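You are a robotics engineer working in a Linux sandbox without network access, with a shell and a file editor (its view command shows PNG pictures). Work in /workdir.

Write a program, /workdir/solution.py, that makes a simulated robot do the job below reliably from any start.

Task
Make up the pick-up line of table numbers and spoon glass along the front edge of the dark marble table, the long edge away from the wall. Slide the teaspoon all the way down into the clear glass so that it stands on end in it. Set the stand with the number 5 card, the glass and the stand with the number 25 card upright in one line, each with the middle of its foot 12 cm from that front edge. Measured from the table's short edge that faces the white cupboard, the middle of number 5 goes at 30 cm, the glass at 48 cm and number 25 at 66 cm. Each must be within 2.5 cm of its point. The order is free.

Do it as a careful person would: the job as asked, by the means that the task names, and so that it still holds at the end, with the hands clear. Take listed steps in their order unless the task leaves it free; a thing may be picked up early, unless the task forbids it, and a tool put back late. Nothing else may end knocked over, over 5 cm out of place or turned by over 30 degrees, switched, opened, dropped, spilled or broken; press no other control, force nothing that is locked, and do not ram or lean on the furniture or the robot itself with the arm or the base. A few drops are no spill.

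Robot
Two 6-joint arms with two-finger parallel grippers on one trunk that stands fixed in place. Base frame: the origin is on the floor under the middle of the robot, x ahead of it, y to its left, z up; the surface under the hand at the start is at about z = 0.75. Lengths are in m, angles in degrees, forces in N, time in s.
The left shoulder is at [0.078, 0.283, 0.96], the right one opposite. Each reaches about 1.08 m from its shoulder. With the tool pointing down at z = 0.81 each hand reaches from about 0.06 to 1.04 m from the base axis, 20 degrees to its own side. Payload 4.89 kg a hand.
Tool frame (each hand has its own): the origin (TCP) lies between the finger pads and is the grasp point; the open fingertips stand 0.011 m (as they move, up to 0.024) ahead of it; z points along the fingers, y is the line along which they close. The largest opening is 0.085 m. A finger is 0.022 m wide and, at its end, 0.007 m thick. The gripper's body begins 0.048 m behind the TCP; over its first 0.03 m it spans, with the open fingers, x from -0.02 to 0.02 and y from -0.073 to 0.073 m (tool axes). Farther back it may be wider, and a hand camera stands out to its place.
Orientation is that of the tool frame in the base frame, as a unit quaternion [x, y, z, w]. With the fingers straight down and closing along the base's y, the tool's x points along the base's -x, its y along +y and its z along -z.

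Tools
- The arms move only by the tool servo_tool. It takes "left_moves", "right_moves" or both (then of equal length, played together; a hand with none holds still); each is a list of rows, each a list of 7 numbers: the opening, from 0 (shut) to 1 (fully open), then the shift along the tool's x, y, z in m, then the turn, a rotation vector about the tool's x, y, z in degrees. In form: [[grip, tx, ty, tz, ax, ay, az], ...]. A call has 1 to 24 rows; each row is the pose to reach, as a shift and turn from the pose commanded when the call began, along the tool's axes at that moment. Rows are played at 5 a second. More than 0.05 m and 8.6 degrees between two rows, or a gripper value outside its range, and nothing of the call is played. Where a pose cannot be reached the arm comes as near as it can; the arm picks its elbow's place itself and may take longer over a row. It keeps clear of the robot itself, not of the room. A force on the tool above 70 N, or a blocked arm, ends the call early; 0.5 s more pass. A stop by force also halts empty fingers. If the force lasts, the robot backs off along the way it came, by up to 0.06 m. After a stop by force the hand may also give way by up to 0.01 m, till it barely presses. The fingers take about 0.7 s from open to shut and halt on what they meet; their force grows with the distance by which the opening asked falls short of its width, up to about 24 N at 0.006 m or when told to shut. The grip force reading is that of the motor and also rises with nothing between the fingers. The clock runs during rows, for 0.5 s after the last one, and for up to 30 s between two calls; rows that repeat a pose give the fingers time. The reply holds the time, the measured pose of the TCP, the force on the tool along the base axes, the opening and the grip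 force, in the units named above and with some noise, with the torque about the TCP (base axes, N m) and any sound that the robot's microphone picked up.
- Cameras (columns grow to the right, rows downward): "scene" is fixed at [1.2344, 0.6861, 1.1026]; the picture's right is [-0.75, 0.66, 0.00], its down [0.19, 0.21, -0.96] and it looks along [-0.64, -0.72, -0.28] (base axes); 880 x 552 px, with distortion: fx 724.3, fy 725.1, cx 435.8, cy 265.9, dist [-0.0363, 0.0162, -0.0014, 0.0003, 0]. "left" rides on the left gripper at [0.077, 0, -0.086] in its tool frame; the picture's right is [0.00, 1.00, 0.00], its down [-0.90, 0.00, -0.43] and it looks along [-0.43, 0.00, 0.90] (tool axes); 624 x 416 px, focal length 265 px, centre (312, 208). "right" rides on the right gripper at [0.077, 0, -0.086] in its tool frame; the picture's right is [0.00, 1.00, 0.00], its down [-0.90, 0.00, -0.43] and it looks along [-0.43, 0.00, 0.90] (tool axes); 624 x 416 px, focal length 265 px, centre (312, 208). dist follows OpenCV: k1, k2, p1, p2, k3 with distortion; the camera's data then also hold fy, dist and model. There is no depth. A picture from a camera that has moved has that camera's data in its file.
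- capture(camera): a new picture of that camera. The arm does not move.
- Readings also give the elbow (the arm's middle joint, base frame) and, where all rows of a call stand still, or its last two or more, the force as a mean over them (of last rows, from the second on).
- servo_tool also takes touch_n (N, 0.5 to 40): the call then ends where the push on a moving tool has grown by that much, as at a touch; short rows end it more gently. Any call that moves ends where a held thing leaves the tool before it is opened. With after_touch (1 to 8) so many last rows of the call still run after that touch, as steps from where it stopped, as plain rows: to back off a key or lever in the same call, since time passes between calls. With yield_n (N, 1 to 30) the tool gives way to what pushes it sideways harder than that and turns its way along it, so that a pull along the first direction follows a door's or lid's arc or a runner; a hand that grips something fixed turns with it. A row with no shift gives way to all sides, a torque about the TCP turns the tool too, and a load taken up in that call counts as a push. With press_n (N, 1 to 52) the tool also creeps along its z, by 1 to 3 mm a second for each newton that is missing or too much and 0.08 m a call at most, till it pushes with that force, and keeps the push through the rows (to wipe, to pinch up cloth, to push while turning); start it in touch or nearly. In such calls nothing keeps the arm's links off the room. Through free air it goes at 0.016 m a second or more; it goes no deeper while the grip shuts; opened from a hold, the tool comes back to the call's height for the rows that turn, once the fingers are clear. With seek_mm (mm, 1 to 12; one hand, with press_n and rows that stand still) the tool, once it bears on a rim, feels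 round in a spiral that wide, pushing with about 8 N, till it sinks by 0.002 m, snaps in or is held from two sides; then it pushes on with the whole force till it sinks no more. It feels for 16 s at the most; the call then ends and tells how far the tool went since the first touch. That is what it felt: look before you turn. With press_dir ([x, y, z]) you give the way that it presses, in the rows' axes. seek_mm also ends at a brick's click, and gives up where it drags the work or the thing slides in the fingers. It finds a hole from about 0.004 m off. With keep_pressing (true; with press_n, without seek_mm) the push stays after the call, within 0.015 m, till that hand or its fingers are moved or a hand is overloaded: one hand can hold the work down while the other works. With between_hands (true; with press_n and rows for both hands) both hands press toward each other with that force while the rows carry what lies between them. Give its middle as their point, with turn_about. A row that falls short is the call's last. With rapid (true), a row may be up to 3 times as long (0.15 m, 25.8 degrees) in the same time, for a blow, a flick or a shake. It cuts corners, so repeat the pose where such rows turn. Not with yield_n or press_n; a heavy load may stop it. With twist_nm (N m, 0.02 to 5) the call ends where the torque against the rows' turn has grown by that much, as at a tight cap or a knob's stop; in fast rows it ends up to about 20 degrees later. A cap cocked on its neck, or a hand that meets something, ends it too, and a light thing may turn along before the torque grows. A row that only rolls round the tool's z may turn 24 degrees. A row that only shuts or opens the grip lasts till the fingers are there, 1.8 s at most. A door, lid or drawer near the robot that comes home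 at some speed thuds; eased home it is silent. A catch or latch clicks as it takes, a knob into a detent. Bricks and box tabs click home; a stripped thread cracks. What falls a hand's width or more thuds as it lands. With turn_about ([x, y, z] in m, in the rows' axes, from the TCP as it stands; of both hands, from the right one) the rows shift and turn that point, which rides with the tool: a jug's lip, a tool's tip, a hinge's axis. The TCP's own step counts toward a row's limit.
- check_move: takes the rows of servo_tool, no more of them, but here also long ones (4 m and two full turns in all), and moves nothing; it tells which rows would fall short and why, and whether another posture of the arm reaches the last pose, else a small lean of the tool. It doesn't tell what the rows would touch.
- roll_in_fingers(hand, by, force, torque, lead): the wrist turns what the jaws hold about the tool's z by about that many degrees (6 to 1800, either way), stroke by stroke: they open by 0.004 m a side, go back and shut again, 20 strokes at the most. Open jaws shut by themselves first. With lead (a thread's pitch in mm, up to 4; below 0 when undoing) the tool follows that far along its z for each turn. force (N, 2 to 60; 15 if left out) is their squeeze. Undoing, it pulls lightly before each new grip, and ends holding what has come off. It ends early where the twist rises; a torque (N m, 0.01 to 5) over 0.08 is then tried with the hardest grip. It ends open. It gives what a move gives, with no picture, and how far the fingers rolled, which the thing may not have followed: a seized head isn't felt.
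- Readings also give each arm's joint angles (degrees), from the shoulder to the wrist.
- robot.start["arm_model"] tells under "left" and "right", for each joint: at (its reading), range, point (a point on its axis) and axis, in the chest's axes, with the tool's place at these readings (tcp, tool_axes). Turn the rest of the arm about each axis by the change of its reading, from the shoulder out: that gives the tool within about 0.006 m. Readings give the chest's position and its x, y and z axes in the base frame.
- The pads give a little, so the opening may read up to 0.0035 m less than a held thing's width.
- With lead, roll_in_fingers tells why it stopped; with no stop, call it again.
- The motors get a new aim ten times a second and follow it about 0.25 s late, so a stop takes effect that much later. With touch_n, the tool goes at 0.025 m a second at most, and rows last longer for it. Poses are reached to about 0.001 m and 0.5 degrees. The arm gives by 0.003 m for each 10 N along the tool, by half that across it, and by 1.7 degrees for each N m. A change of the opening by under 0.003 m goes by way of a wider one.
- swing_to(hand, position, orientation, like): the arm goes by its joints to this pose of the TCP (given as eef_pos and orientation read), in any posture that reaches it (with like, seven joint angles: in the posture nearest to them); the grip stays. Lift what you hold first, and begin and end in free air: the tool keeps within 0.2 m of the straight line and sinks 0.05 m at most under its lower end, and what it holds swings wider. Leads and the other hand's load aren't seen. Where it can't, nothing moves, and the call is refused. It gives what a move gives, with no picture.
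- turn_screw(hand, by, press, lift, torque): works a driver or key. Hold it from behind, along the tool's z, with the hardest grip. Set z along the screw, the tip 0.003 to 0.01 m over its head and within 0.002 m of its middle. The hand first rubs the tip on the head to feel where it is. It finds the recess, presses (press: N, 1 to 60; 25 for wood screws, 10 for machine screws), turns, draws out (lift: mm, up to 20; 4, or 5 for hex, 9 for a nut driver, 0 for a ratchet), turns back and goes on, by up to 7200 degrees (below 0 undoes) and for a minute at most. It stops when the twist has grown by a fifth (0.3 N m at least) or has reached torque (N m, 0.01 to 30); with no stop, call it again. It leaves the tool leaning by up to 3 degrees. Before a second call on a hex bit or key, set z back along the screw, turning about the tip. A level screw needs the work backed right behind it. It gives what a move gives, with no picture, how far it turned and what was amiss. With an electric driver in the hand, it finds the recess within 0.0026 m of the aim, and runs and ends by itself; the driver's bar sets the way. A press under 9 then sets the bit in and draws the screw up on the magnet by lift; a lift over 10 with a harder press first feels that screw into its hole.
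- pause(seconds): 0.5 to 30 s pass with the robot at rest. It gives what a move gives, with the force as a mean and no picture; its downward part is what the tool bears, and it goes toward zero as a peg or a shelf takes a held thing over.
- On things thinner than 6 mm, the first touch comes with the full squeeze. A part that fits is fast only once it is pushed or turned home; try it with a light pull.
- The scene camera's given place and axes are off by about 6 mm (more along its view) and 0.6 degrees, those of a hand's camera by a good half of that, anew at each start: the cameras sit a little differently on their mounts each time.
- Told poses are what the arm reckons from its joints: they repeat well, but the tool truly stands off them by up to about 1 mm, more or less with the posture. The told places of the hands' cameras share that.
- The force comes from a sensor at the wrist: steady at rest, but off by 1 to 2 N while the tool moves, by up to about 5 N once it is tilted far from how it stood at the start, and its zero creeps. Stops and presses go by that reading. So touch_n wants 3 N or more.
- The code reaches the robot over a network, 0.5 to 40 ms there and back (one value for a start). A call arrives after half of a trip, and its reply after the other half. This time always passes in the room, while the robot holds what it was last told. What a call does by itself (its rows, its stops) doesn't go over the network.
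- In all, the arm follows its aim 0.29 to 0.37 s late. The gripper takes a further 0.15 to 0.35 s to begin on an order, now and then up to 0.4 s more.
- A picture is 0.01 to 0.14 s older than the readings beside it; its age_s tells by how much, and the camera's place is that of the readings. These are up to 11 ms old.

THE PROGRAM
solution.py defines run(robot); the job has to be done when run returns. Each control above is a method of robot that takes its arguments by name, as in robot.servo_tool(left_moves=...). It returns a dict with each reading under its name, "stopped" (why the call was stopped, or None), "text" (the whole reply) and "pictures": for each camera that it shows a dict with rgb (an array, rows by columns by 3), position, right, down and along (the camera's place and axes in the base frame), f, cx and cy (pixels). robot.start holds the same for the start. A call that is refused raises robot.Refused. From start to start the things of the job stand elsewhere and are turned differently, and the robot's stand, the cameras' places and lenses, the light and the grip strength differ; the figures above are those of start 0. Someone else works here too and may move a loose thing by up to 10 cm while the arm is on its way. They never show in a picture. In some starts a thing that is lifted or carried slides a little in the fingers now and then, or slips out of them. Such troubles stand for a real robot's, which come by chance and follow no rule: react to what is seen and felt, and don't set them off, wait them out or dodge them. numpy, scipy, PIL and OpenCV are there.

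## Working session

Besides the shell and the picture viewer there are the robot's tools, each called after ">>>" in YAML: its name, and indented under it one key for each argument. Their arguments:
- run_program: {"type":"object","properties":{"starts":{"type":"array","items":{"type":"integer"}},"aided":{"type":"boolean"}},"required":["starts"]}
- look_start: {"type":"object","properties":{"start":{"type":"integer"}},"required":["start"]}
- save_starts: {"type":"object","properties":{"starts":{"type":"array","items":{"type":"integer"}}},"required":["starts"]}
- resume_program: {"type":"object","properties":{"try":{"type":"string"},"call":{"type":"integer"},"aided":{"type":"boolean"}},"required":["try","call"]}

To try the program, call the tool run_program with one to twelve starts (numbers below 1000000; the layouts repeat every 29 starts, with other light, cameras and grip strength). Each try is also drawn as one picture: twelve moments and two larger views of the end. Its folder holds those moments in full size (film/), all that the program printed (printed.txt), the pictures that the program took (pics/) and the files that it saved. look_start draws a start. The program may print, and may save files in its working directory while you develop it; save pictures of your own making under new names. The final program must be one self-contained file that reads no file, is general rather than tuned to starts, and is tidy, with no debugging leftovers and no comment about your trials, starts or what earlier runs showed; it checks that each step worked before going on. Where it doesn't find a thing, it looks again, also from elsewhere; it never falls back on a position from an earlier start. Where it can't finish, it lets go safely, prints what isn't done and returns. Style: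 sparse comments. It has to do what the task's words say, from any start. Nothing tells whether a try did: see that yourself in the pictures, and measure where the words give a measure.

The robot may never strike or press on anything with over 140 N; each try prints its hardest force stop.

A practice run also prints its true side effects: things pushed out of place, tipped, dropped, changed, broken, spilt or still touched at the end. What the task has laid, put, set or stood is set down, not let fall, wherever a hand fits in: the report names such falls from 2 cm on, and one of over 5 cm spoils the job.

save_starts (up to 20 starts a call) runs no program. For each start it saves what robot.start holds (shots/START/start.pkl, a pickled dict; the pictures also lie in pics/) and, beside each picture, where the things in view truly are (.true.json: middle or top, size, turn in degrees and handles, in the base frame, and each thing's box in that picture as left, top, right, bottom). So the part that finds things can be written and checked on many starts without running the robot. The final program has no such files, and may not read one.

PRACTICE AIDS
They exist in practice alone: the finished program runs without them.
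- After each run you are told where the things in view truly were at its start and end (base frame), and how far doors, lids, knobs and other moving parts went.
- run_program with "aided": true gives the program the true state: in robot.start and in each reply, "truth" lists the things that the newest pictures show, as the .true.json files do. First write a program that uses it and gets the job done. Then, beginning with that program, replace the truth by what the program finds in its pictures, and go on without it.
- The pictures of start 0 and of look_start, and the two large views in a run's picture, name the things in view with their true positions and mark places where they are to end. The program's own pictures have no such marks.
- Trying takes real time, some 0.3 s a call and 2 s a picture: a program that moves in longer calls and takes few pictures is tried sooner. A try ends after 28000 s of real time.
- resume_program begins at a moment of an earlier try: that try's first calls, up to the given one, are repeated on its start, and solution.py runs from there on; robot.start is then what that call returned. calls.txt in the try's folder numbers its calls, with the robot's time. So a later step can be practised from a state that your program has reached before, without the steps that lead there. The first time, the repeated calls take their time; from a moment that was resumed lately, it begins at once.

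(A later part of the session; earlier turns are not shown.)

```bash
cd /workdir; cat > summ.py <<'E'
import json,pickle,sys,glob
for s in range(40):
    st=pickle.load(open(f'shots/{s}/start.pkl','rb'))
    th={}
    seen=set()
    out=[]
    for c in ['scene','right','left']:
        for t in json.load(open(f'shots/{s}/pics/000_{c}.true.json'))['things']:
            k=(t['name'],tuple(t.get('centre',t.get('top'))))
            if k in seen: continue
            seen.add(k); out.append(t)
    print('==',s,st['left_eef_pos'],st['right_eef_pos'],st['pictures']['scene']['position'],st['pictures']['scene']['along'],st['pictures']['scene']['f'],st['pictures']['left']['f'],st['chest position'])
    for t in out:
        if t['name']=='glass':continue
        print('   ',t['name'],t.get('centre',t.get('top')),t.get('size'),t.get('yaw'),t.get('handles',''))
E
python3 summ.py
```

```text
== 0 [0.6367, 0.3618, 1.0841] [0.6571, -0.2431, 1.0897] [1.2344 0.6861 1.1026] [-0.6379 -0.7176 -0.2797] 724.3 265.4 [-0.0, -0.0001, 0.9599]
    teaspoon [0.728, -0.017, 0.757] [0.14, 0.029, 0.014] -119.0 [[0.737, 0.0, 0.757]]
    tumbler [0.989, 0.191, 0.796] [0.08, 0.078, 0.092] -61.0 
    dark marble table [0.951, 0.124, 0.75] [1.204, 0.702] -90.0 
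    table number [0.633, 0.168, 0.855] [0.071, 0.071, 0.21] -158.0 
    table number [0.721, -0.309, 0.855] [0.071, 0.071, 0.21] -180.0 
    standing paper napkin [0.999, -0.09, 0.84] None None 
== 1 [0.6645, 0.3816, 0.9944] [0.5304, -0.1811, 1.0448] [0.11   0.8112 1.0601] [ 0.6234 -0.7611 -0.1789] 728.1 265.4 [-0.0001, 0.0, 0.96]
    teaspoon [0.606, 0.237, 0.757] [0.14, 0.029, 0.014] -130.0 [[0.619, 0.252, 0.757]]
    tumbler [0.855, 0.226, 0.796] [0.08, 0.078, 0.092] 170.0 
    dark marble table [0.901, 0.124, 0.75] [1.204, 0.702] -90.0 
    table number [0.756, 0.454, 0.855] [0.071, 0.071, 0.21] 173.0 
    table number [0.778, -0.249, 0.855] [0.071, 0.071, 0.21] 20.0 
== 2 [0.6485, 0.3164, 1.079] [0.533, -0.1736, 1.0674] [ 0.9297 -0.6613  1.2674] [-0.39    0.8147 -0.4291] 716.2 265.4 [-0.0, 0.0, 0.96]
    teaspoon [0.658, 0.345, 0.757] [0.14, 0.029, 0.014] -116.0 [[0.667, 0.362, 0.757]]
    tumbler [0.75, 0.06, 0.796] [0.08, 0.078, 0.092] -35.0 
    dark marble table [0.951, 0.124, 0.75] [1.204, 0.702] -90.0 
    table number [0.773, 0.437, 0.855] [0.071, 0.071, 0.21] 25.0 
    table number [0.701, -0.28, 0.855] [0.071, 0.071, 0.21] -71.0 
== 3 [0.6539, 0.2608, 1.0472] [0.5254, -0.1943, 1.0668] [ 1.0707 -0.7244  1.3071] [-0.4651  0.7719 -0.4334] 728.1 265.4 [-0.0001, 0.0001, 0.9599]
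    teaspoon [0.973, 0.164, 0.757] [0.14, 0.029, 0.014] -38.0 [[0.958, 0.176, 0.757]]
    tumbler [0.789, 0.148, 0.796] [0.08, 0.078, 0.092] -106.0 
    dark marble table [0.901, 0.024, 0.75] [1.204, 0.702] -90.0 
    table number [0.679, 0.52, 0.855] [0.071, 0.071, 0.21] -48.0 
    table number [0.609, -0.356, 0.855] [0.071, 0.071, 0.21] -25.0 
== 4 [0.565, 0.2517, 1.0341] [0.5172, -0.2162, 1.0592] [ 0.249  -0.8785  1.0782] [ 0.5092  0.8469 -0.1534] 728.1 265.4 [0.0001, -0.0001, 0.96]
    teaspoon [0.616, -0.012, 0.757] [0.14, 0.029, 0.014] 84.0 [[0.614, -0.031, 0.757]]
    tumbler [0.789, -0.002, 0.796] [0.08, 0.078, 0.092] 1.0 
    dark marble table [0.901, 0.074, 0.75] [1.204, 0.702] -90.0 
    table number [0.809, 0.435, 0.855] [0.071, 0.071, 0.21] 50.0 
    table number [0.769, -0.429, 0.855] [0.071, 0.071, 0.21] 65.0 
== 5 [0.548, 0.2896, 1.004] [0.5416, -0.143, 1.0014] [ 0.9397 -0.7208  1.2243] [-0.4026  0.8437 -0.355 ] 728.1 265.4 [-0.0, 0.0001, 0.96]
    teaspoon [0.876, 0.0, 0.757] [0.14, 0.029, 0.014] -162.0 [[0.894, 0.006, 0.757]]
    tumbler [0.872, 0.283, 0.796] [0.08, 0.078, 0.092] 62.0 
    dark marble table [0.901, 0.074, 0.75] [1.204, 0.702] -90.0 
    table number [0.75, 0.528, 0.855] [0.071, 0.071, 0.21] 58.0 
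    table number [0.79, -0.199, 0.855] [0.071, 0.071, 0.21] 90.0 
    standing paper napkin [0.949, -0.14, 0.84] None None 
== 6 [0.5718, 0.227, 1.0714] [0.5113, -0.2281, 1.094] [0.7159 0.8191 1.1255] [-0.075  -0.94   -0.3329] 650.2 265.4 [0.0, -0.0, 0.9599]
    teaspoon [0.835, 0.287, 0.757] [0.14, 0.029, 0.014] -46.0 [[0.822, 0.301, 0.757]]
    tumbler [0.684, 0.08, 0.796] [0.08, 0.078, 0.092] -58.0 
    dark marble table [0.901, 0.074, 0.75] [1.204, 0.702] -90.0 
    table number [0.597, 0.247, 0.855] [0.071, 0.071, 0.21] -110.0 
    table number [0.678, -0.377, 0.855] [0.071, 0.071, 0.21] -75.0 
== 7 [0.5293, 0.1822, 1.0373] [0.6, -0.2902, 1.0002] [ 0.7336 -0.9078  1.3078] [-0.1254  0.8688 -0.4789] 704.4 265.4 [0.0001, 0.0001, 0.96]
    teaspoon [0.641, -0.038, 0.757] [0.14, 0.029, 0.014] -54.0 [[0.629, -0.023, 0.757]]
    tumbler [0.842, -0.057, 0.796] [0.08, 0.078, 0.092] -77.0 
    dark marble table [0.901, 0.024, 0.75] [1.204, 0.702] -90.0 
    table number [0.649, 0.334, 0.855] [0.071, 0.071, 0.21] -121.0 
    table number [0.78, -0.465, 0.855] [0.071, 0.071, 0.21] 156.0 
    standing paper napkin [0.949, -0.19, 0.84] None None 
    full napkin box [0.95, -0.19, 0.785] [0.116, 0.116, 0.06] -82.0 
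    boxed napkin stack [0.95, -0.19, 0.772] None None 
    full napkin box base [0.95, -0.19, 0.757] [0.119, 0.119, 0.014] -82.0 
    open paper napkin [0.94, -0.43, 0.751] None None 
== 8 [0.5586, 0.2703, 1.0792] [0.6927, -0.2439, 1.0351] [ 1.0506 -0.7674  1.1774] [-0.449   0.8428 -0.2967] 728.1 265.4 [0.0001, -0.0, 0.9599]
    teaspoon [0.82, 0.349, 0.757] [0.14, 0.029, 0.014] -103.0 [[0.824, 0.368, 0.757]]
    tumbler [0.91, 0.021, 0.796] [0.08, 0.078, 0.092] -28.0 
    dark marble table [0.901, 0.074, 0.75] [1.204, 0.702] -90.0 
    table number [0.914, 0.228, 0.855] [0.071, 0.071, 0.21] 163.0 
    table number [0.713, -0.343, 0.855] [0.071, 0.071, 0.21] -32.0 
    standing paper napkin [0.949, -0.14, 0.84] None None 
    full napkin box [0.95, -0.14, 0.785] [0.116, 0.116, 0.06] -82.0 
    boxed napkin stack [0.95, -0.14, 0.772] None None 
    full napkin box base [0.95, -0.14, 0.757] [0.119, 0.119, 0.014] -82.0 
    open paper napkin [0.94, -0.38, 0.751] None None 
== 9 [0.5661, 0.2954, 1.0409] [0.5538, -0.2231, 1.0942] [ 0.1566 -0.5816  1.1765] [ 0.6039  0.7319 -0.3155] 728.1 265.4 [0.0001, 0.0001, 0.9599]
    teaspoon [0.849, 0.168, 0.757] [0.14, 0.029, 0.014] -158.0 [[0.867, 0.175, 0.757]]
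    tumbler [0.732, 0.058, 0.796] [0.08, 0.078, 0.092] 166.0 
    dark marble table [0.851, 0.124, 0.75] [1.204, 0.702] -90.0 
    table number [0.623, 0.453, 0.855] [0.071, 0.071, 0.21] 180.0 
    table number [0.651, -0.277, 0.855] [0.071, 0.071, 0.21] 17.0 
    standing paper napkin [0.899, -0.09, 0.84] None None 
== 10 [0.6678, 0.4024, 1.0028] [0.6557, -0.1771, 1.0418] [1.1716 0.8082 1.1863] [-0.5574 -0.7399 -0.3767] 672.4 265.4 [0.0, -0.0003, 0.96]
    teaspoon [0.725, 0.176, 0.757] [0.14, 0.029, 0.014] -159.0 [[0.743, 0.183, 0.757]]
    tumbler [0.982, 0.309, 0.796] [0.08, 0.078, 0.092] 159.0 
    dark marble table [0.951, 0.124, 0.75] [1.204, 0.702] -90.0 
    table number [0.725, 0.471, 0.855] [0.071, 0.071, 0.21] 95.0 
    table number [0.715, -0.335, 0.855] [0.071, 0.071, 0.21] -122.0 
    standing paper napkin [0.999, -0.09, 0.84] None None 
    full napkin box [1.0, -0.09, 0.785] [0.116, 0.116, 0.06] -82.0 
    boxed napkin stack [1.0, -0.09, 0.772] None None 
== 11 [0.5269, 0.2963, 1.045] [0.6818, -0.221, 1.031] [1.1581 0.637  1.2337] [-0.562  -0.7105 -0.4234] 687.0 265.4 [-0.0001, -0.0, 0.9598]
    teaspoon [0.819, 0.032, 0.757] [0.14, 0.029, 0.014] 59.0 [[0.809, 0.015, 0.757]]
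    tumbler [0.94, 0.148, 0.796] [0.08, 0.078, 0.092] -87.0 
    dark marble table [0.951, 0.074, 0.75] [1.204, 0.702] -90.0 
    table number [0.806, 0.297, 0.855] [0.071, 0.071, 0.21] -59.0 
    table number [0.829, -0.362, 0.855] [0.071, 0.071, 0.21] 63.0 
    standing paper napkin [0.999, -0.14, 0.84] None None 
    full napkin box [1.0, -0.14, 0.785] [0.116, 0.116, 0.06] -82.0 
    boxed napkin stack [1.0, -0.14, 0.772] None None 
    full napkin box base [1.0, -0.14, 0.757] [0.119, 0.119, 0.014] -82.0 
    open paper napkin [0.99, -0.38, 0.751] None None 
== 12 [0.6238, 0.449, 1.0041] [0.5408, -0.1467, 1.0142] [ 1.0171 -1.1617  1.1942] [-0.2699  0.9429 -0.1952] 728.1 265.4 [-0.0, -0.0001, 0.9599]
    teaspoon [0.83, 0.168, 0.757] [0.14, 0.029, 0.014] -48.0 [[0.817, 0.182, 0.757]]
    tumbler [0.998, 0.204, 0.796] [0.08, 0.078, 0.092] -108.0 
    dark marble table [0.951, 0.024, 0.75] [1.204, 0.702] -90.0 
    table number [0.824, 0.516, 0.855] [0.071, 0.071, 0.21] -57.0 
    table number [0.766, -0.224, 0.855] [0.071, 0.071, 0.21] -62.0 
== 13 [0.5036, 0.2463, 1.0594] [0.6535, -0.3091, 1.0363] [ 0.1444 -0.7301  1.2596] [ 0.5333  0.7317 -0.4246] 728.1 265.4 [-0.0001, -0.0, 0.9599]
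    teaspoon [0.628, 0.317, 0.757] [0.14, 0.029, 0.014] 54.0 [[0.617, 0.301, 0.757]]
    tumbler [0.814, 0.012, 0.796] [0.08, 0.078, 0.092] 96.0 
    dark marble table [0.851, 0.074, 0.75] [1.204, 0.702] -90.0 
    table number [0.711, 0.468, 0.855] [0.071, 0.071, 0.21] 113.0 
    table number [0.576, -0.432, 0.855] [0.071, 0.071, 0.21] -164.0 
    standing paper napkin [0.899, -0.14, 0.84] None None 
    open paper napkin [0.89, -0.38, 0.751] None None 
    full napkin box [0.9, -0.14, 0.785] [0.116, 0.116, 0.06] -82.0 
    full napkin box base [0.9, -0.14, 0.757] [0.119, 0.119, 0.014] -82.0 
== 14 [0.6138, 0.3876, 1.0223] [0.6636, -0.1343, 1.0122] [1.2599 0.8197 1.0793] [-0.6754 -0.7051 -0.216 ] 728.1 265.4 [0.0001, -0.0001, 0.9601]
    teaspoon [0.692, 0.077, 0.757] [0.14, 0.029, 0.014] -119.0 [[0.701, 0.094, 0.757]]
    tumbler [0.931, 0.259, 0.796] [0.08, 0.078, 0.092] 163.0 
    dark marble table [0.951, 0.074, 0.75] [1.204, 0.702] -90.0 
    table number [0.746, 0.52, 0.855] [0.071, 0.071, 0.21] -55.0 
    table number [0.748, -0.309, 0.855] [0.071, 0.071, 0.21] -98.0 
    standing paper napkin [0.999, -0.14, 0.84] None None 
    full napkin box [1.0, -0.14, 0.785] [0.116, 0.116, 0.06] -82.0 
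    full napkin box base [1.0, -0.14, 0.757] [0.119, 0.119, 0.014] -82.0 
== 15 [0.5846, 0.2593, 1.0662] [0.6581, -0.2323, 1.0244] [ 0.1773 -0.7192  1.1602] [ 0.5862  0.7659 -0.2639] 728.1 265.4 [0.0001, -0.0001, 0.9602]
    teaspoon [0.949, 0.287, 0.757] [0.14, 0.029, 0.014] -99.0 [[0.952, 0.306, 0.757]]
    tumbler [0.745, -0.138, 0.796] [0.08, 0.078, 0.092] 76.0 
    dark marble table [0.901, 0.074, 0.75] [1.204, 0.702] -90.0 
    table number [0.735, 0.326, 0.855] [0.071, 0.071, 0.21] -13.0 
    table number [0.708, -0.348, 0.855] [0.071, 0.071, 0.21] -80.0 
    standing paper napkin [0.949, -0.14, 0.84] None None 
    full napkin box [0.95, -0.14, 0.785] [0.116, 0.116, 0.06] -82.0 
    full napkin box base [0.95, -0.14, 0.757] [0.119, 0.119, 0.014] -82.0 
    open paper napkin [0.94, -0.38, 0.751] None None 
== 16 [0.5797, 0.2071, 1.0849] [0.6189, -0.3458, 1.0537] [1.0289 0.7687 1.1014] [-0.3692 -0.8935 -0.2555] 728.1 265.4 [-0.0, 0.0, 0.96]
    teaspoon [0.61, 0.005, 0.757] [0.14, 0.029, 0.014] -166.0 [[0.629, 0.01, 0.757]]
    tumbler [0.992, 0.125, 0.796] [0.08, 0.078, 0.092] -31.0 
    dark marble table [0.851, 0.024, 0.75] [1.204, 0.702] -90.0 
    table number [0.679, 0.33, 0.855] [0.071, 0.071, 0.21] 56.0 
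    table number [0.624, -0.381, 0.855] [0.071, 0.071, 0.21] -76.0 
    standing paper napkin [0.899, -0.19, 0.84] None None 
    full napkin box [0.9, -0.19, 0.785] [0.116, 0.116, 0.06] -82.0 
    open paper napkin [0.89, -0.43, 0.751] None None 
    full napkin box base [0.9, -0.19, 0.757] [0.119, 0.119, 0.014] -82.0 
== 17 [0.6178, 0.2443, 1.0667] [0.5194, -0.2104, 1.057] [1.1413 0.6278 1.1001] [-0.6564 -0.7182 -0.231 ] 728.1 265.4 [-0.0002, -0.0001, 0.96]
    teaspoon [0.576, 0.205, 0.757] [0.14, 0.029, 0.014] -90.0 [[0.576, 0.224, 0.757]]
    tumbler [0.673, 0.021, 0.796] [0.08, 0.078, 0.092] 106.0 
    dark marble table [0.901, 0.074, 0.75] [1.204, 0.702] -90.0 
    table number [0.66, 0.304, 0.855] [0.071, 0.071, 0.21] -79.0 
    table number [0.767, -0.29, 0.855] [0.071, 0.071, 0.21] -14.0 
== 18 [0.5082, 0.2373, 1.0717] [0.5742, -0.1974, 1.0731] [0.076  0.6042 1.3072] [ 0.7101 -0.5556 -0.4325] 728.1 265.4 [0.0, -0.0002, 0.9601]
    teaspoon [0.894, 0.272, 0.757] [0.14, 0.029, 0.014] 122.0 [[0.905, 0.256, 0.757]]
    tumbler [0.889, 0.047, 0.796] [0.08, 0.078, 0.092] -37.0 
    dark marble table [0.951, 0.124, 0.75] [1.204, 0.702] -90.0 
    table number [0.711, 0.461, 0.855] [0.071, 0.071, 0.21] 54.0 
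    table number [0.681, -0.434, 0.855] [0.071, 0.071, 0.21] -169.0 
== 19 [0.5372, 0.2791, 0.9935] [0.5168, -0.2177, 1.0957] [1.1671 0.6034 1.1728] [-0.7212 -0.6108 -0.3268] 728.1 265.4 [-0.0001, 0.0, 0.9599]
    teaspoon [0.669, 0.216, 0.757] [0.14, 0.029, 0.014] -27.0 [[0.652, 0.225, 0.757]]
    tumbler [0.676, 0.025, 0.796] [0.08, 0.078, 0.092] 173.0 
    dark marble table [0.901, 0.074, 0.75] [1.204, 0.702] -90.0 
    table number [0.717, 0.374, 0.855] [0.071, 0.071, 0.21] 81.0 
    table number [0.617, -0.3, 0.855] [0.071, 0.071, 0.21] -96.0 
== 20 [0.5138, 0.2243, 1.0755] [0.5339, -0.2678, 1.066] [ 1.0797 -0.7021  1.2433] [-0.5334  0.7518 -0.3877] 728.1 265.4 [-0.0, 0.0, 0.9603]
    teaspoon [0.837, 0.241, 0.757] [0.14, 0.029, 0.014] -154.0 [[0.854, 0.25, 0.757]]
    tumbler [0.913, 0.013, 0.796] [0.08, 0.078, 0.092] 104.0 
    dark marble table [0.851, 0.024, 0.75] [1.204, 0.702] -90.0 
    table number [0.849, 0.348, 0.855] [0.071, 0.071, 0.21] -168.0 
    table number [0.662, -0.352, 0.855] [0.071, 0.071, 0.21] -3.0 
    standing paper napkin [0.899, -0.19, 0.84] None None 
== 21 [0.6286, 0.2587, 1.0405] [0.593, -0.306, 1.0371] [ 0.0327 -0.5282  1.2554] [ 0.7235  0.5794 -0.3753] 728.1 265.4 [0.0001, 0.0002, 0.9602]
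    teaspoon [0.627, 0.16, 0.757] [0.14, 0.029, 0.014] -151.0 [[0.644, 0.169, 0.757]]
    tumbler [0.797, -0.128, 0.796] [0.08, 0.078, 0.092] 108.0 
    dark marble table [0.901, 0.124, 0.75] [1.204, 0.702] -90.0 
    table number [0.693, 0.312, 0.855] [0.071, 0.071, 0.21] 37.0 
    table number [0.665, -0.336, 0.855] [0.071, 0.071, 0.21] -152.0 
== 22 [0.5147, 0.3034, 1.0249] [0.5337, -0.1735, 1.0712] [ 0.7845 -0.8139  1.2951] [-0.1915  0.8594 -0.4741] 707.3 265.4 [-0.0001, 0.0001, 0.9602]
    teaspoon [0.777, -0.067, 0.757] [0.14, 0.029, 0.014] -94.0 [[0.778, -0.048, 0.757]]
    tumbler [0.886, 0.169, 0.796] [0.08, 0.078, 0.092] -92.0 
    dark marble table [0.901, 0.074, 0.75] [1.204, 0.702] -90.0 
    table number [0.64, 0.515, 0.855] [0.071, 0.071, 0.21] 57.0 
    table number [0.76, -0.382, 0.855] [0.071, 0.071, 0.21] -26.0 
== 23 [0.5889, 0.3186, 1.0139] [0.5425, -0.1416, 1.0649] [ 1.1144 -0.6252  1.304 ] [-0.525   0.706  -0.4753] 728.1 265.4 [-0.0, 0.0, 0.9599]
    teaspoon [0.636, 0.269, 0.757] [0.14, 0.029, 0.014] -155.0 [[0.654, 0.277, 0.757]]
    tumbler [0.895, 0.268, 0.796] [0.08, 0.078, 0.092] -58.0 
    dark marble table [0.901, 0.124, 0.75] [1.204, 0.702] -90.0 
    table number [0.618, 0.507, 0.855] [0.071, 0.071, 0.21] -59.0 
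    table number [0.783, -0.315, 0.855] [0.071, 0.071, 0.21] 106.0 
== 24 [0.5522, 0.3035, 1.033] [0.5965, -0.1261, 1.0201] [ 1.2813 -0.9276  1.3809] [-0.5026  0.7689 -0.3952] 728.1 265.4 [-0.0001, 0.0, 0.9601]
    teaspoon [0.878, 0.0, 0.757] [0.14, 0.029, 0.014] 90.0 [[0.878, -0.02, 0.757]]
    tumbler [0.913, 0.277, 0.796] [0.08, 0.078, 0.092] 20.0 
    dark marble table [0.951, 0.074, 0.75] [1.204, 0.702] -90.0 
    table number [0.838, 0.542, 0.855] [0.071, 0.071, 0.21] 14.0 
    table number [0.83, -0.149, 0.855] [0.071, 0.071, 0.21] -83.0 
    standing paper napkin [0.999, -0.14, 0.84] None None 
== 25 [0.6321, 0.1971, 0.9866] [0.6645, -0.3646, 1.0321] [ 0.172  -0.783   1.1906] [ 0.3872  0.8532 -0.3495] 728.1 265.4 [-0.0, 0.0001, 0.96]
    teaspoon [0.418, -0.058, 0.757] [0.14, 0.029, 0.014] 105.0 [[0.423, -0.077, 0.757]]
    tumbler [0.834, -0.129, 0.796] [0.08, 0.078, 0.092] 98.0 
    dark marble table [0.651, 0.024, 0.75] [1.204, 0.702] -90.0 
    table number [0.47, 0.469, 0.855] [0.071, 0.071, 0.21] -146.0 
    table number [0.482, -0.385, 0.855] [0.071, 0.071, 0.21] -38.0 
    standing paper napkin [0.699, -0.19, 0.84] None None 
    open paper napkin [0.69, -0.43, 0.751] None None 
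    full napkin box [0.7, -0.19, 0.785] [0.116, 0.116, 0.06] -82.0 
    boxed napkin stack [0.7, -0.19, 0.772] None None 
    napkin box [0.836, 0.357, 0.78] [0.116, 0.116, 0.06] -95.0 
    full napkin box base [0.7, -0.19, 0.757] [0.119, 0.119, 0.014] -82.0 
    sponge [0.91, -0.36, 0.766] None None 
    spray bottle [0.94, -0.51, 0.885] [0.111, 0.058, 0.27] 110.0 
    pepper shaker [0.93, -0.22, 0.794] [0.042, 0.042, 0.088] -90.0 
    salt shaker [0.92, -0.15, 0.794] [0.042, 0.042, 0.088] -90.0 
== 26 [0.577, 0.2803, 1.0036] [0.6284, -0.2331, 1.0867] [ 0.0357 -0.6352  1.3044] [ 0.6769  0.603  -0.4221] 711.6 265.4 [-0.0001, 0.0, 0.96]
    teaspoon [0.833, 0.15, 0.757] [0.14, 0.029, 0.014] -14.0 [[0.814, 0.154, 0.757]]
    tumbler [0.692, -0.077, 0.796] [0.08, 0.078, 0.092] -117.0 
    dark marble table [0.851, 0.124, 0.75] [1.204, 0.702] -90.0 
    table number [0.565, 0.539, 0.855] [0.071, 0.071, 0.21] 19.0 
    table number [0.672, -0.435, 0.855] [0.071, 0.071, 0.21] 158.0 
    standing paper napkin [0.899, -0.09, 0.84] None None 
    full napkin box [0.9, -0.09, 0.785] [0.116, 0.116, 0.06] -82.0 
    open paper napkin [0.89, -0.33, 0.751] None None 
== 27 [0.6468, 0.2152, 1.02] [0.5835, -0.3062, 0.9914] [0.979  0.7039 1.2442] [-0.4118 -0.7818 -0.4682] 583.1 265.4 [0.0, 0.0, 0.9601]
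    teaspoon [0.792, 0.295, 0.757] [0.14, 0.029, 0.014] -40.0 [[0.777, 0.307, 0.757]]
    tumbler [0.807, -0.036, 0.796] [0.08, 0.078, 0.092] -35.0 
    dark marble table [0.851, 0.024, 0.75] [1.204, 0.702] -90.0 
    table number [0.699, 0.1, 0.855] [0.071, 0.071, 0.21] -112.0 
    table number [0.636, -0.439, 0.855] [0.071, 0.071, 0.21] -97.0 
    standing paper napkin [0.899, -0.19, 0.84] None None 
    full napkin box [0.9, -0.19, 0.785] [0.116, 0.116, 0.06] -82.0 
    boxed napkin stack [0.9, -0.19, 0.772] None None 
    open paper napkin [0.89, -0.43, 0.751] None None 
    full napkin box base [0.9, -0.19, 0.757] [0.119, 0.119, 0.014] -82.0 
== 28 [0.5973, 0.2944, 1.0029] [0.5568, -0.2083, 1.0381] [1.1102 0.8137 1.2455] [-0.4737 -0.8008 -0.3665] 728.1 265.4 [0.0001, 0.0, 0.9599]
    teaspoon [0.798, 0.096, 0.757] [0.14, 0.029, 0.014] -159.0 [[0.816, 0.103, 0.757]]
    tumbler [0.948, 0.124, 0.796] [0.08, 0.078, 0.092] -138.0 
    dark marble table [0.851, 0.074, 0.75] [1.204, 0.702] -90.0 
    table number [0.603, 0.353, 0.855] [0.071, 0.071, 0.21] -94.0 
    table number [0.545, -0.184, 0.855] [0.071, 0.071, 0.21] 124.0 
    standing paper napkin [0.899, -0.14, 0.84] None None 
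    full napkin box [0.9, -0.14, 0.785] [0.116, 0.116, 0.06] -82.0 
    boxed napkin stack [0.9, -0.14, 0.772] None None 
== 29 [0.5978, 0.3283, 0.9898] [0.6906, -0.3203, 1.038] [1.0118 0.696  1.2638] [-0.356  -0.8006 -0.482 ] 625.5 265.4 [0.0001, -0.0001, 0.9601]
    teaspoon [0.728, -0.017, 0.757] [0.14, 0.029, 0.014] -119.0 [[0.737, 0.0, 0.757]]
    tumbler [0.989, 0.191, 0.796] [0.08, 0.078, 0.092] -61.0 
    dark marble table [0.951, 0.124, 0.75] [1.204, 0.702] -90.0 
    table number [0.633, 0.168, 0.855] [0.071, 0.071, 0.21] -158.0 
    table number [0.721, -0.309, 0.855] [0.071, 0.071, 0.21] -180.0 
    open paper napkin [0.99, -0.33, 0.751] None None 
    standing paper napkin [0.999, -0.09, 0.84] None None 
== 30 [0.5857, 0.3541, 1.0162] [0.6075, -0.122, 1.0819] [-0.0212 -0.9061  1.2538] [ 0.5727  0.7802 -0.2518] 728.1 265.4 [0.0001, 0.0, 0.96]
    teaspoon [0.606, 0.237, 0.757] [0.14, 0.029, 0.014] -130.0 [[0.619, 0.252, 0.757]]
    tumbler [0.855, 0.226, 0.796] [0.08, 0.078, 0.092] 170.0 
    dark marble table [0.901, 0.124, 0.75] [1.204, 0.702] -90.0 
    table number [0.756, 0.454, 0.855] [0.071, 0.071, 0.21] 173.0 
    table number [0.778, -0.249, 0.855] [0.071, 0.071, 0.21] 20.0 
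    standing paper napkin [0.949, -0.09, 0.84] None None 
    full napkin box [0.95, -0.09, 0.785] [0.116, 0.116, 0.06] -82.0 
== 31 [0.5284, 0.2917, 1.0071] [0.6027, -0.1367, 1.0877] [ 0.155  -0.6363  1.1412] [ 0.5998  0.7628 -0.2419] 728.1 265.4 [0.0002, -0.0001, 0.9601]
    teaspoon [0.658, 0.345, 0.757] [0.14, 0.029, 0.014] -116.0 [[0.667, 0.362, 0.757]]
    tumbler [0.75, 0.06, 0.796] [0.08, 0.078, 0.092] -35.0 
    dark marble table [0.951, 0.124, 0.75] [1.204, 0.702] -90.0 
    table number [0.773, 0.437, 0.855] [0.071, 0.071, 0.21] 25.0 
    table number [0.701, -0.28, 0.855] [0.071, 0.071, 0.21] -71.0 
== 32 [0.6926, 0.2831, 0.9964] [0.5304, -0.1794, 1.004] [ 1.1627 -0.7238  1.1978] [-0.5577  0.7718 -0.3055] 728.1 265.4 [-0.0002, 0.0, 0.96]
    teaspoon [0.973, 0.164, 0.757] [0.14, 0.029, 0.014] -38.0 [[0.958, 0.176, 0.757]]
    tumbler [0.789, 0.148, 0.796] [0.08, 0.078, 0.092] -106.0 
    dark marble table [0.901, 0.024, 0.75] [1.204, 0.702] -90.0 
    table number [0.679, 0.52, 0.855] [0.071, 0.071, 0.21] -48.0 
    table number [0.609, -0.356, 0.855] [0.071, 0.071, 0.21] -25.0 
    standing paper napkin [0.949, -0.19, 0.84] None None 
== 33 [0.5418, 0.268, 1.0385] [0.5689, -0.2187, 1.0368] [ 0.1179 -0.7594  1.2499] [ 0.6381  0.6923 -0.337 ] 728.1 265.4 [0.0, 0.0001, 0.9599]
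    teaspoon [0.616, -0.012, 0.757] [0.14, 0.029, 0.014] 84.0 [[0.614, -0.031, 0.757]]
    tumbler [0.789, -0.002, 0.796] [0.08, 0.078, 0.092] 1.0 
    dark marble table [0.901, 0.074, 0.75] [1.204, 0.702] -90.0 
    table number [0.809, 0.435, 0.855] [0.071, 0.071, 0.21] 50.0 
    table number [0.769, -0.429, 0.855] [0.071, 0.071, 0.21] 65.0 
    standing paper napkin [0.949, -0.14, 0.84] None None 
== 34 [0.5823, 0.3992, 1.0772] [0.647, -0.2532, 1.0677] [ 0.1785 -0.5755  1.288 ] [ 0.6012  0.6971 -0.3907] 728.1 265.4 [-0.0, 0.0001, 0.96]
    teaspoon [0.876, 0.0, 0.757] [0.14, 0.029, 0.014] -162.0 [[0.894, 0.006, 0.757]]
    tumbler [0.872, 0.283, 0.796] [0.08, 0.078, 0.092] 62.0 
    dark marble table [0.901, 0.074, 0.75] [1.204, 0.702] -90.0 
    table number [0.75, 0.528, 0.855] [0.071, 0.071, 0.21] 58.0 
    table number [0.79, -0.199, 0.855] [0.071, 0.071, 0.21] 90.0 
    standing paper napkin [0.949, -0.14, 0.84] None None 
    full napkin box [0.95, -0.14, 0.785] [0.116, 0.116, 0.06] -82.0 
    open paper napkin [0.94, -0.38, 0.751] None None 
== 35 [0.5453, 0.273, 1.0563] [0.6913, -0.2688, 1.0228] [ 0.1076 -0.6268  1.2828] [ 0.6563  0.6307 -0.414 ] 728.1 265.4 [-0.0002, 0.0001, 0.9599]
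    teaspoon [0.835, 0.287, 0.757] [0.14, 0.029, 0.014] -46.0 [[0.822, 0.301, 0.757]]
    tumbler [0.684, 0.08, 0.796] [0.08, 0.078, 0.092] -58.0 
    dark marble table [0.901, 0.074, 0.75] [1.204, 0.702] -90.0 
    table number [0.597, 0.247, 0.855] [0.071, 0.071, 0.21] -110.0 
    table number [0.678, -0.377, 0.855] [0.071, 0.071, 0.21] -75.0 
    standing paper napkin [0.949, -0.14, 0.84] None None 
    full napkin box [0.95, -0.14, 0.785] [0.116, 0.116, 0.06] -82.0 
    open paper napkin [0.94, -0.38, 0.751] None None 
    full napkin box base [0.95, -0.14, 0.757] [0.119, 0.119, 0.014] -82.0 
== 36 [0.5379, 0.1599, 1.0955] [0.6242, -0.384, 1.0566] [ 0.085  -0.7188  1.2725] [ 0.689   0.6267 -0.3639] 728.1 265.4 [-0.0, 0.0001, 0.96]
    teaspoon [0.641, -0.038, 0.757] [0.14, 0.029, 0.014] -54.0 [[0.629, -0.023, 0.757]]
    tumbler [0.842, -0.057, 0.796] [0.08, 0.078, 0.092] -77.0 
    dark marble table [0.901, 0.024, 0.75] [1.204, 0.702] -90.0 
    table number [0.649, 0.334, 0.855] [0.071, 0.071, 0.21] -121.0 
    table number [0.78, -0.465, 0.855] [0.071, 0.071, 0.21] 156.0 
    standing paper napkin [0.949, -0.19, 0.84] None None 
    open paper napkin [0.94, -0.43, 0.751] None None 
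== 37 [0.5731, 0.2513, 1.0442] [0.5815, -0.2531, 1.0669] [ 0.6633 -1.1581  1.3476] [-0.0039  0.934  -0.3573] 728.1 265.4 [-0.0003, -0.0, 0.9601]
    teaspoon [0.82, 0.349, 0.757] [0.14, 0.029, 0.014] -103.0 [[0.824, 0.368, 0.757]]
    tumbler [0.91, 0.021, 0.796] [0.08, 0.078, 0.092] -28.0 
    dark marble table [0.901, 0.074, 0.75] [1.204, 0.702] -90.0 
    table number [0.914, 0.228, 0.855] [0.071, 0.071, 0.21] 163.0 
    table number [0.713, -0.343, 0.855] [0.071, 0.071, 0.21] -32.0 
    standing paper napkin [0.949, -0.14, 0.84] None None 
== 38 [0.6229, 0.3725, 1.0164] [0.5216, -0.2059, 1.0245] [1.0956 0.7813 1.1582] [-0.5911 -0.7477 -0.3027] 728.1 265.4 [0.0, 0.0001, 0.9599]
    teaspoon [0.849, 0.168, 0.757] [0.14, 0.029, 0.014] -158.0 [[0.867, 0.175, 0.757]]
    tumbler [0.732, 0.058, 0.796] [0.08, 0.078, 0.092] 166.0 
    dark marble table [0.851, 0.124, 0.75] [1.204, 0.702] -90.0 
    table number [0.623, 0.453, 0.855] [0.071, 0.071, 0.21] 180.0 
    table number [0.651, -0.277, 0.855] [0.071, 0.071, 0.21] 17.0 
    standing paper napkin [0.899, -0.09, 0.84] None None 
== 39 [0.5994, 0.3441, 1.0039] [0.5511, -0.1037, 1.0197] [0.0691 0.5536 1.2525] [ 0.7617 -0.5246 -0.3802] 666.8 265.4 [-0.0001, 0.0002, 0.9601]
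    teaspoon [0.725, 0.176, 0.757] [0.14, 0.029, 0.014] -159.0 [[0.743, 0.183, 0.757]]
    tumbler [0.982, 0.309, 0.796] [0.08, 0.078, 0.092] 159.0 
    dark marble table [0.951, 0.124, 0.75] [1.204, 0.702] -90.0 
    table number [0.725, 0.471, 0.855] [0.071, 0.071, 0.21] 95.0 
    table number [0.715, -0.335, 0.855] [0.071, 0.071, 0.21] -122.0 
```

```bash
cd /workdir; cat > mont.py <<'E'
import cv2,sys,numpy as np
def mont(ids,out):
    rows=[]
    for s in ids:
        ims=[cv2.imread(f'shots/{s}/pics/000_{c}.png') for c in ['scene','right','left']]
        ims[0]=cv2.resize(ims[0],(663,416),interpolation=cv2.INTER_AREA)
        r=np.hstack(ims); cv2.putText(r,str(s),(5,25),0,0.9,(0,255,255),2)
        rows.append(r)
    cv2.imwrite(out,np.vstack(rows))
mont([1,2,3,4],'m1.png'); mont([8,12,17,25],'m2.png')
E
python3 mont.py
```

```text
(no output)
```

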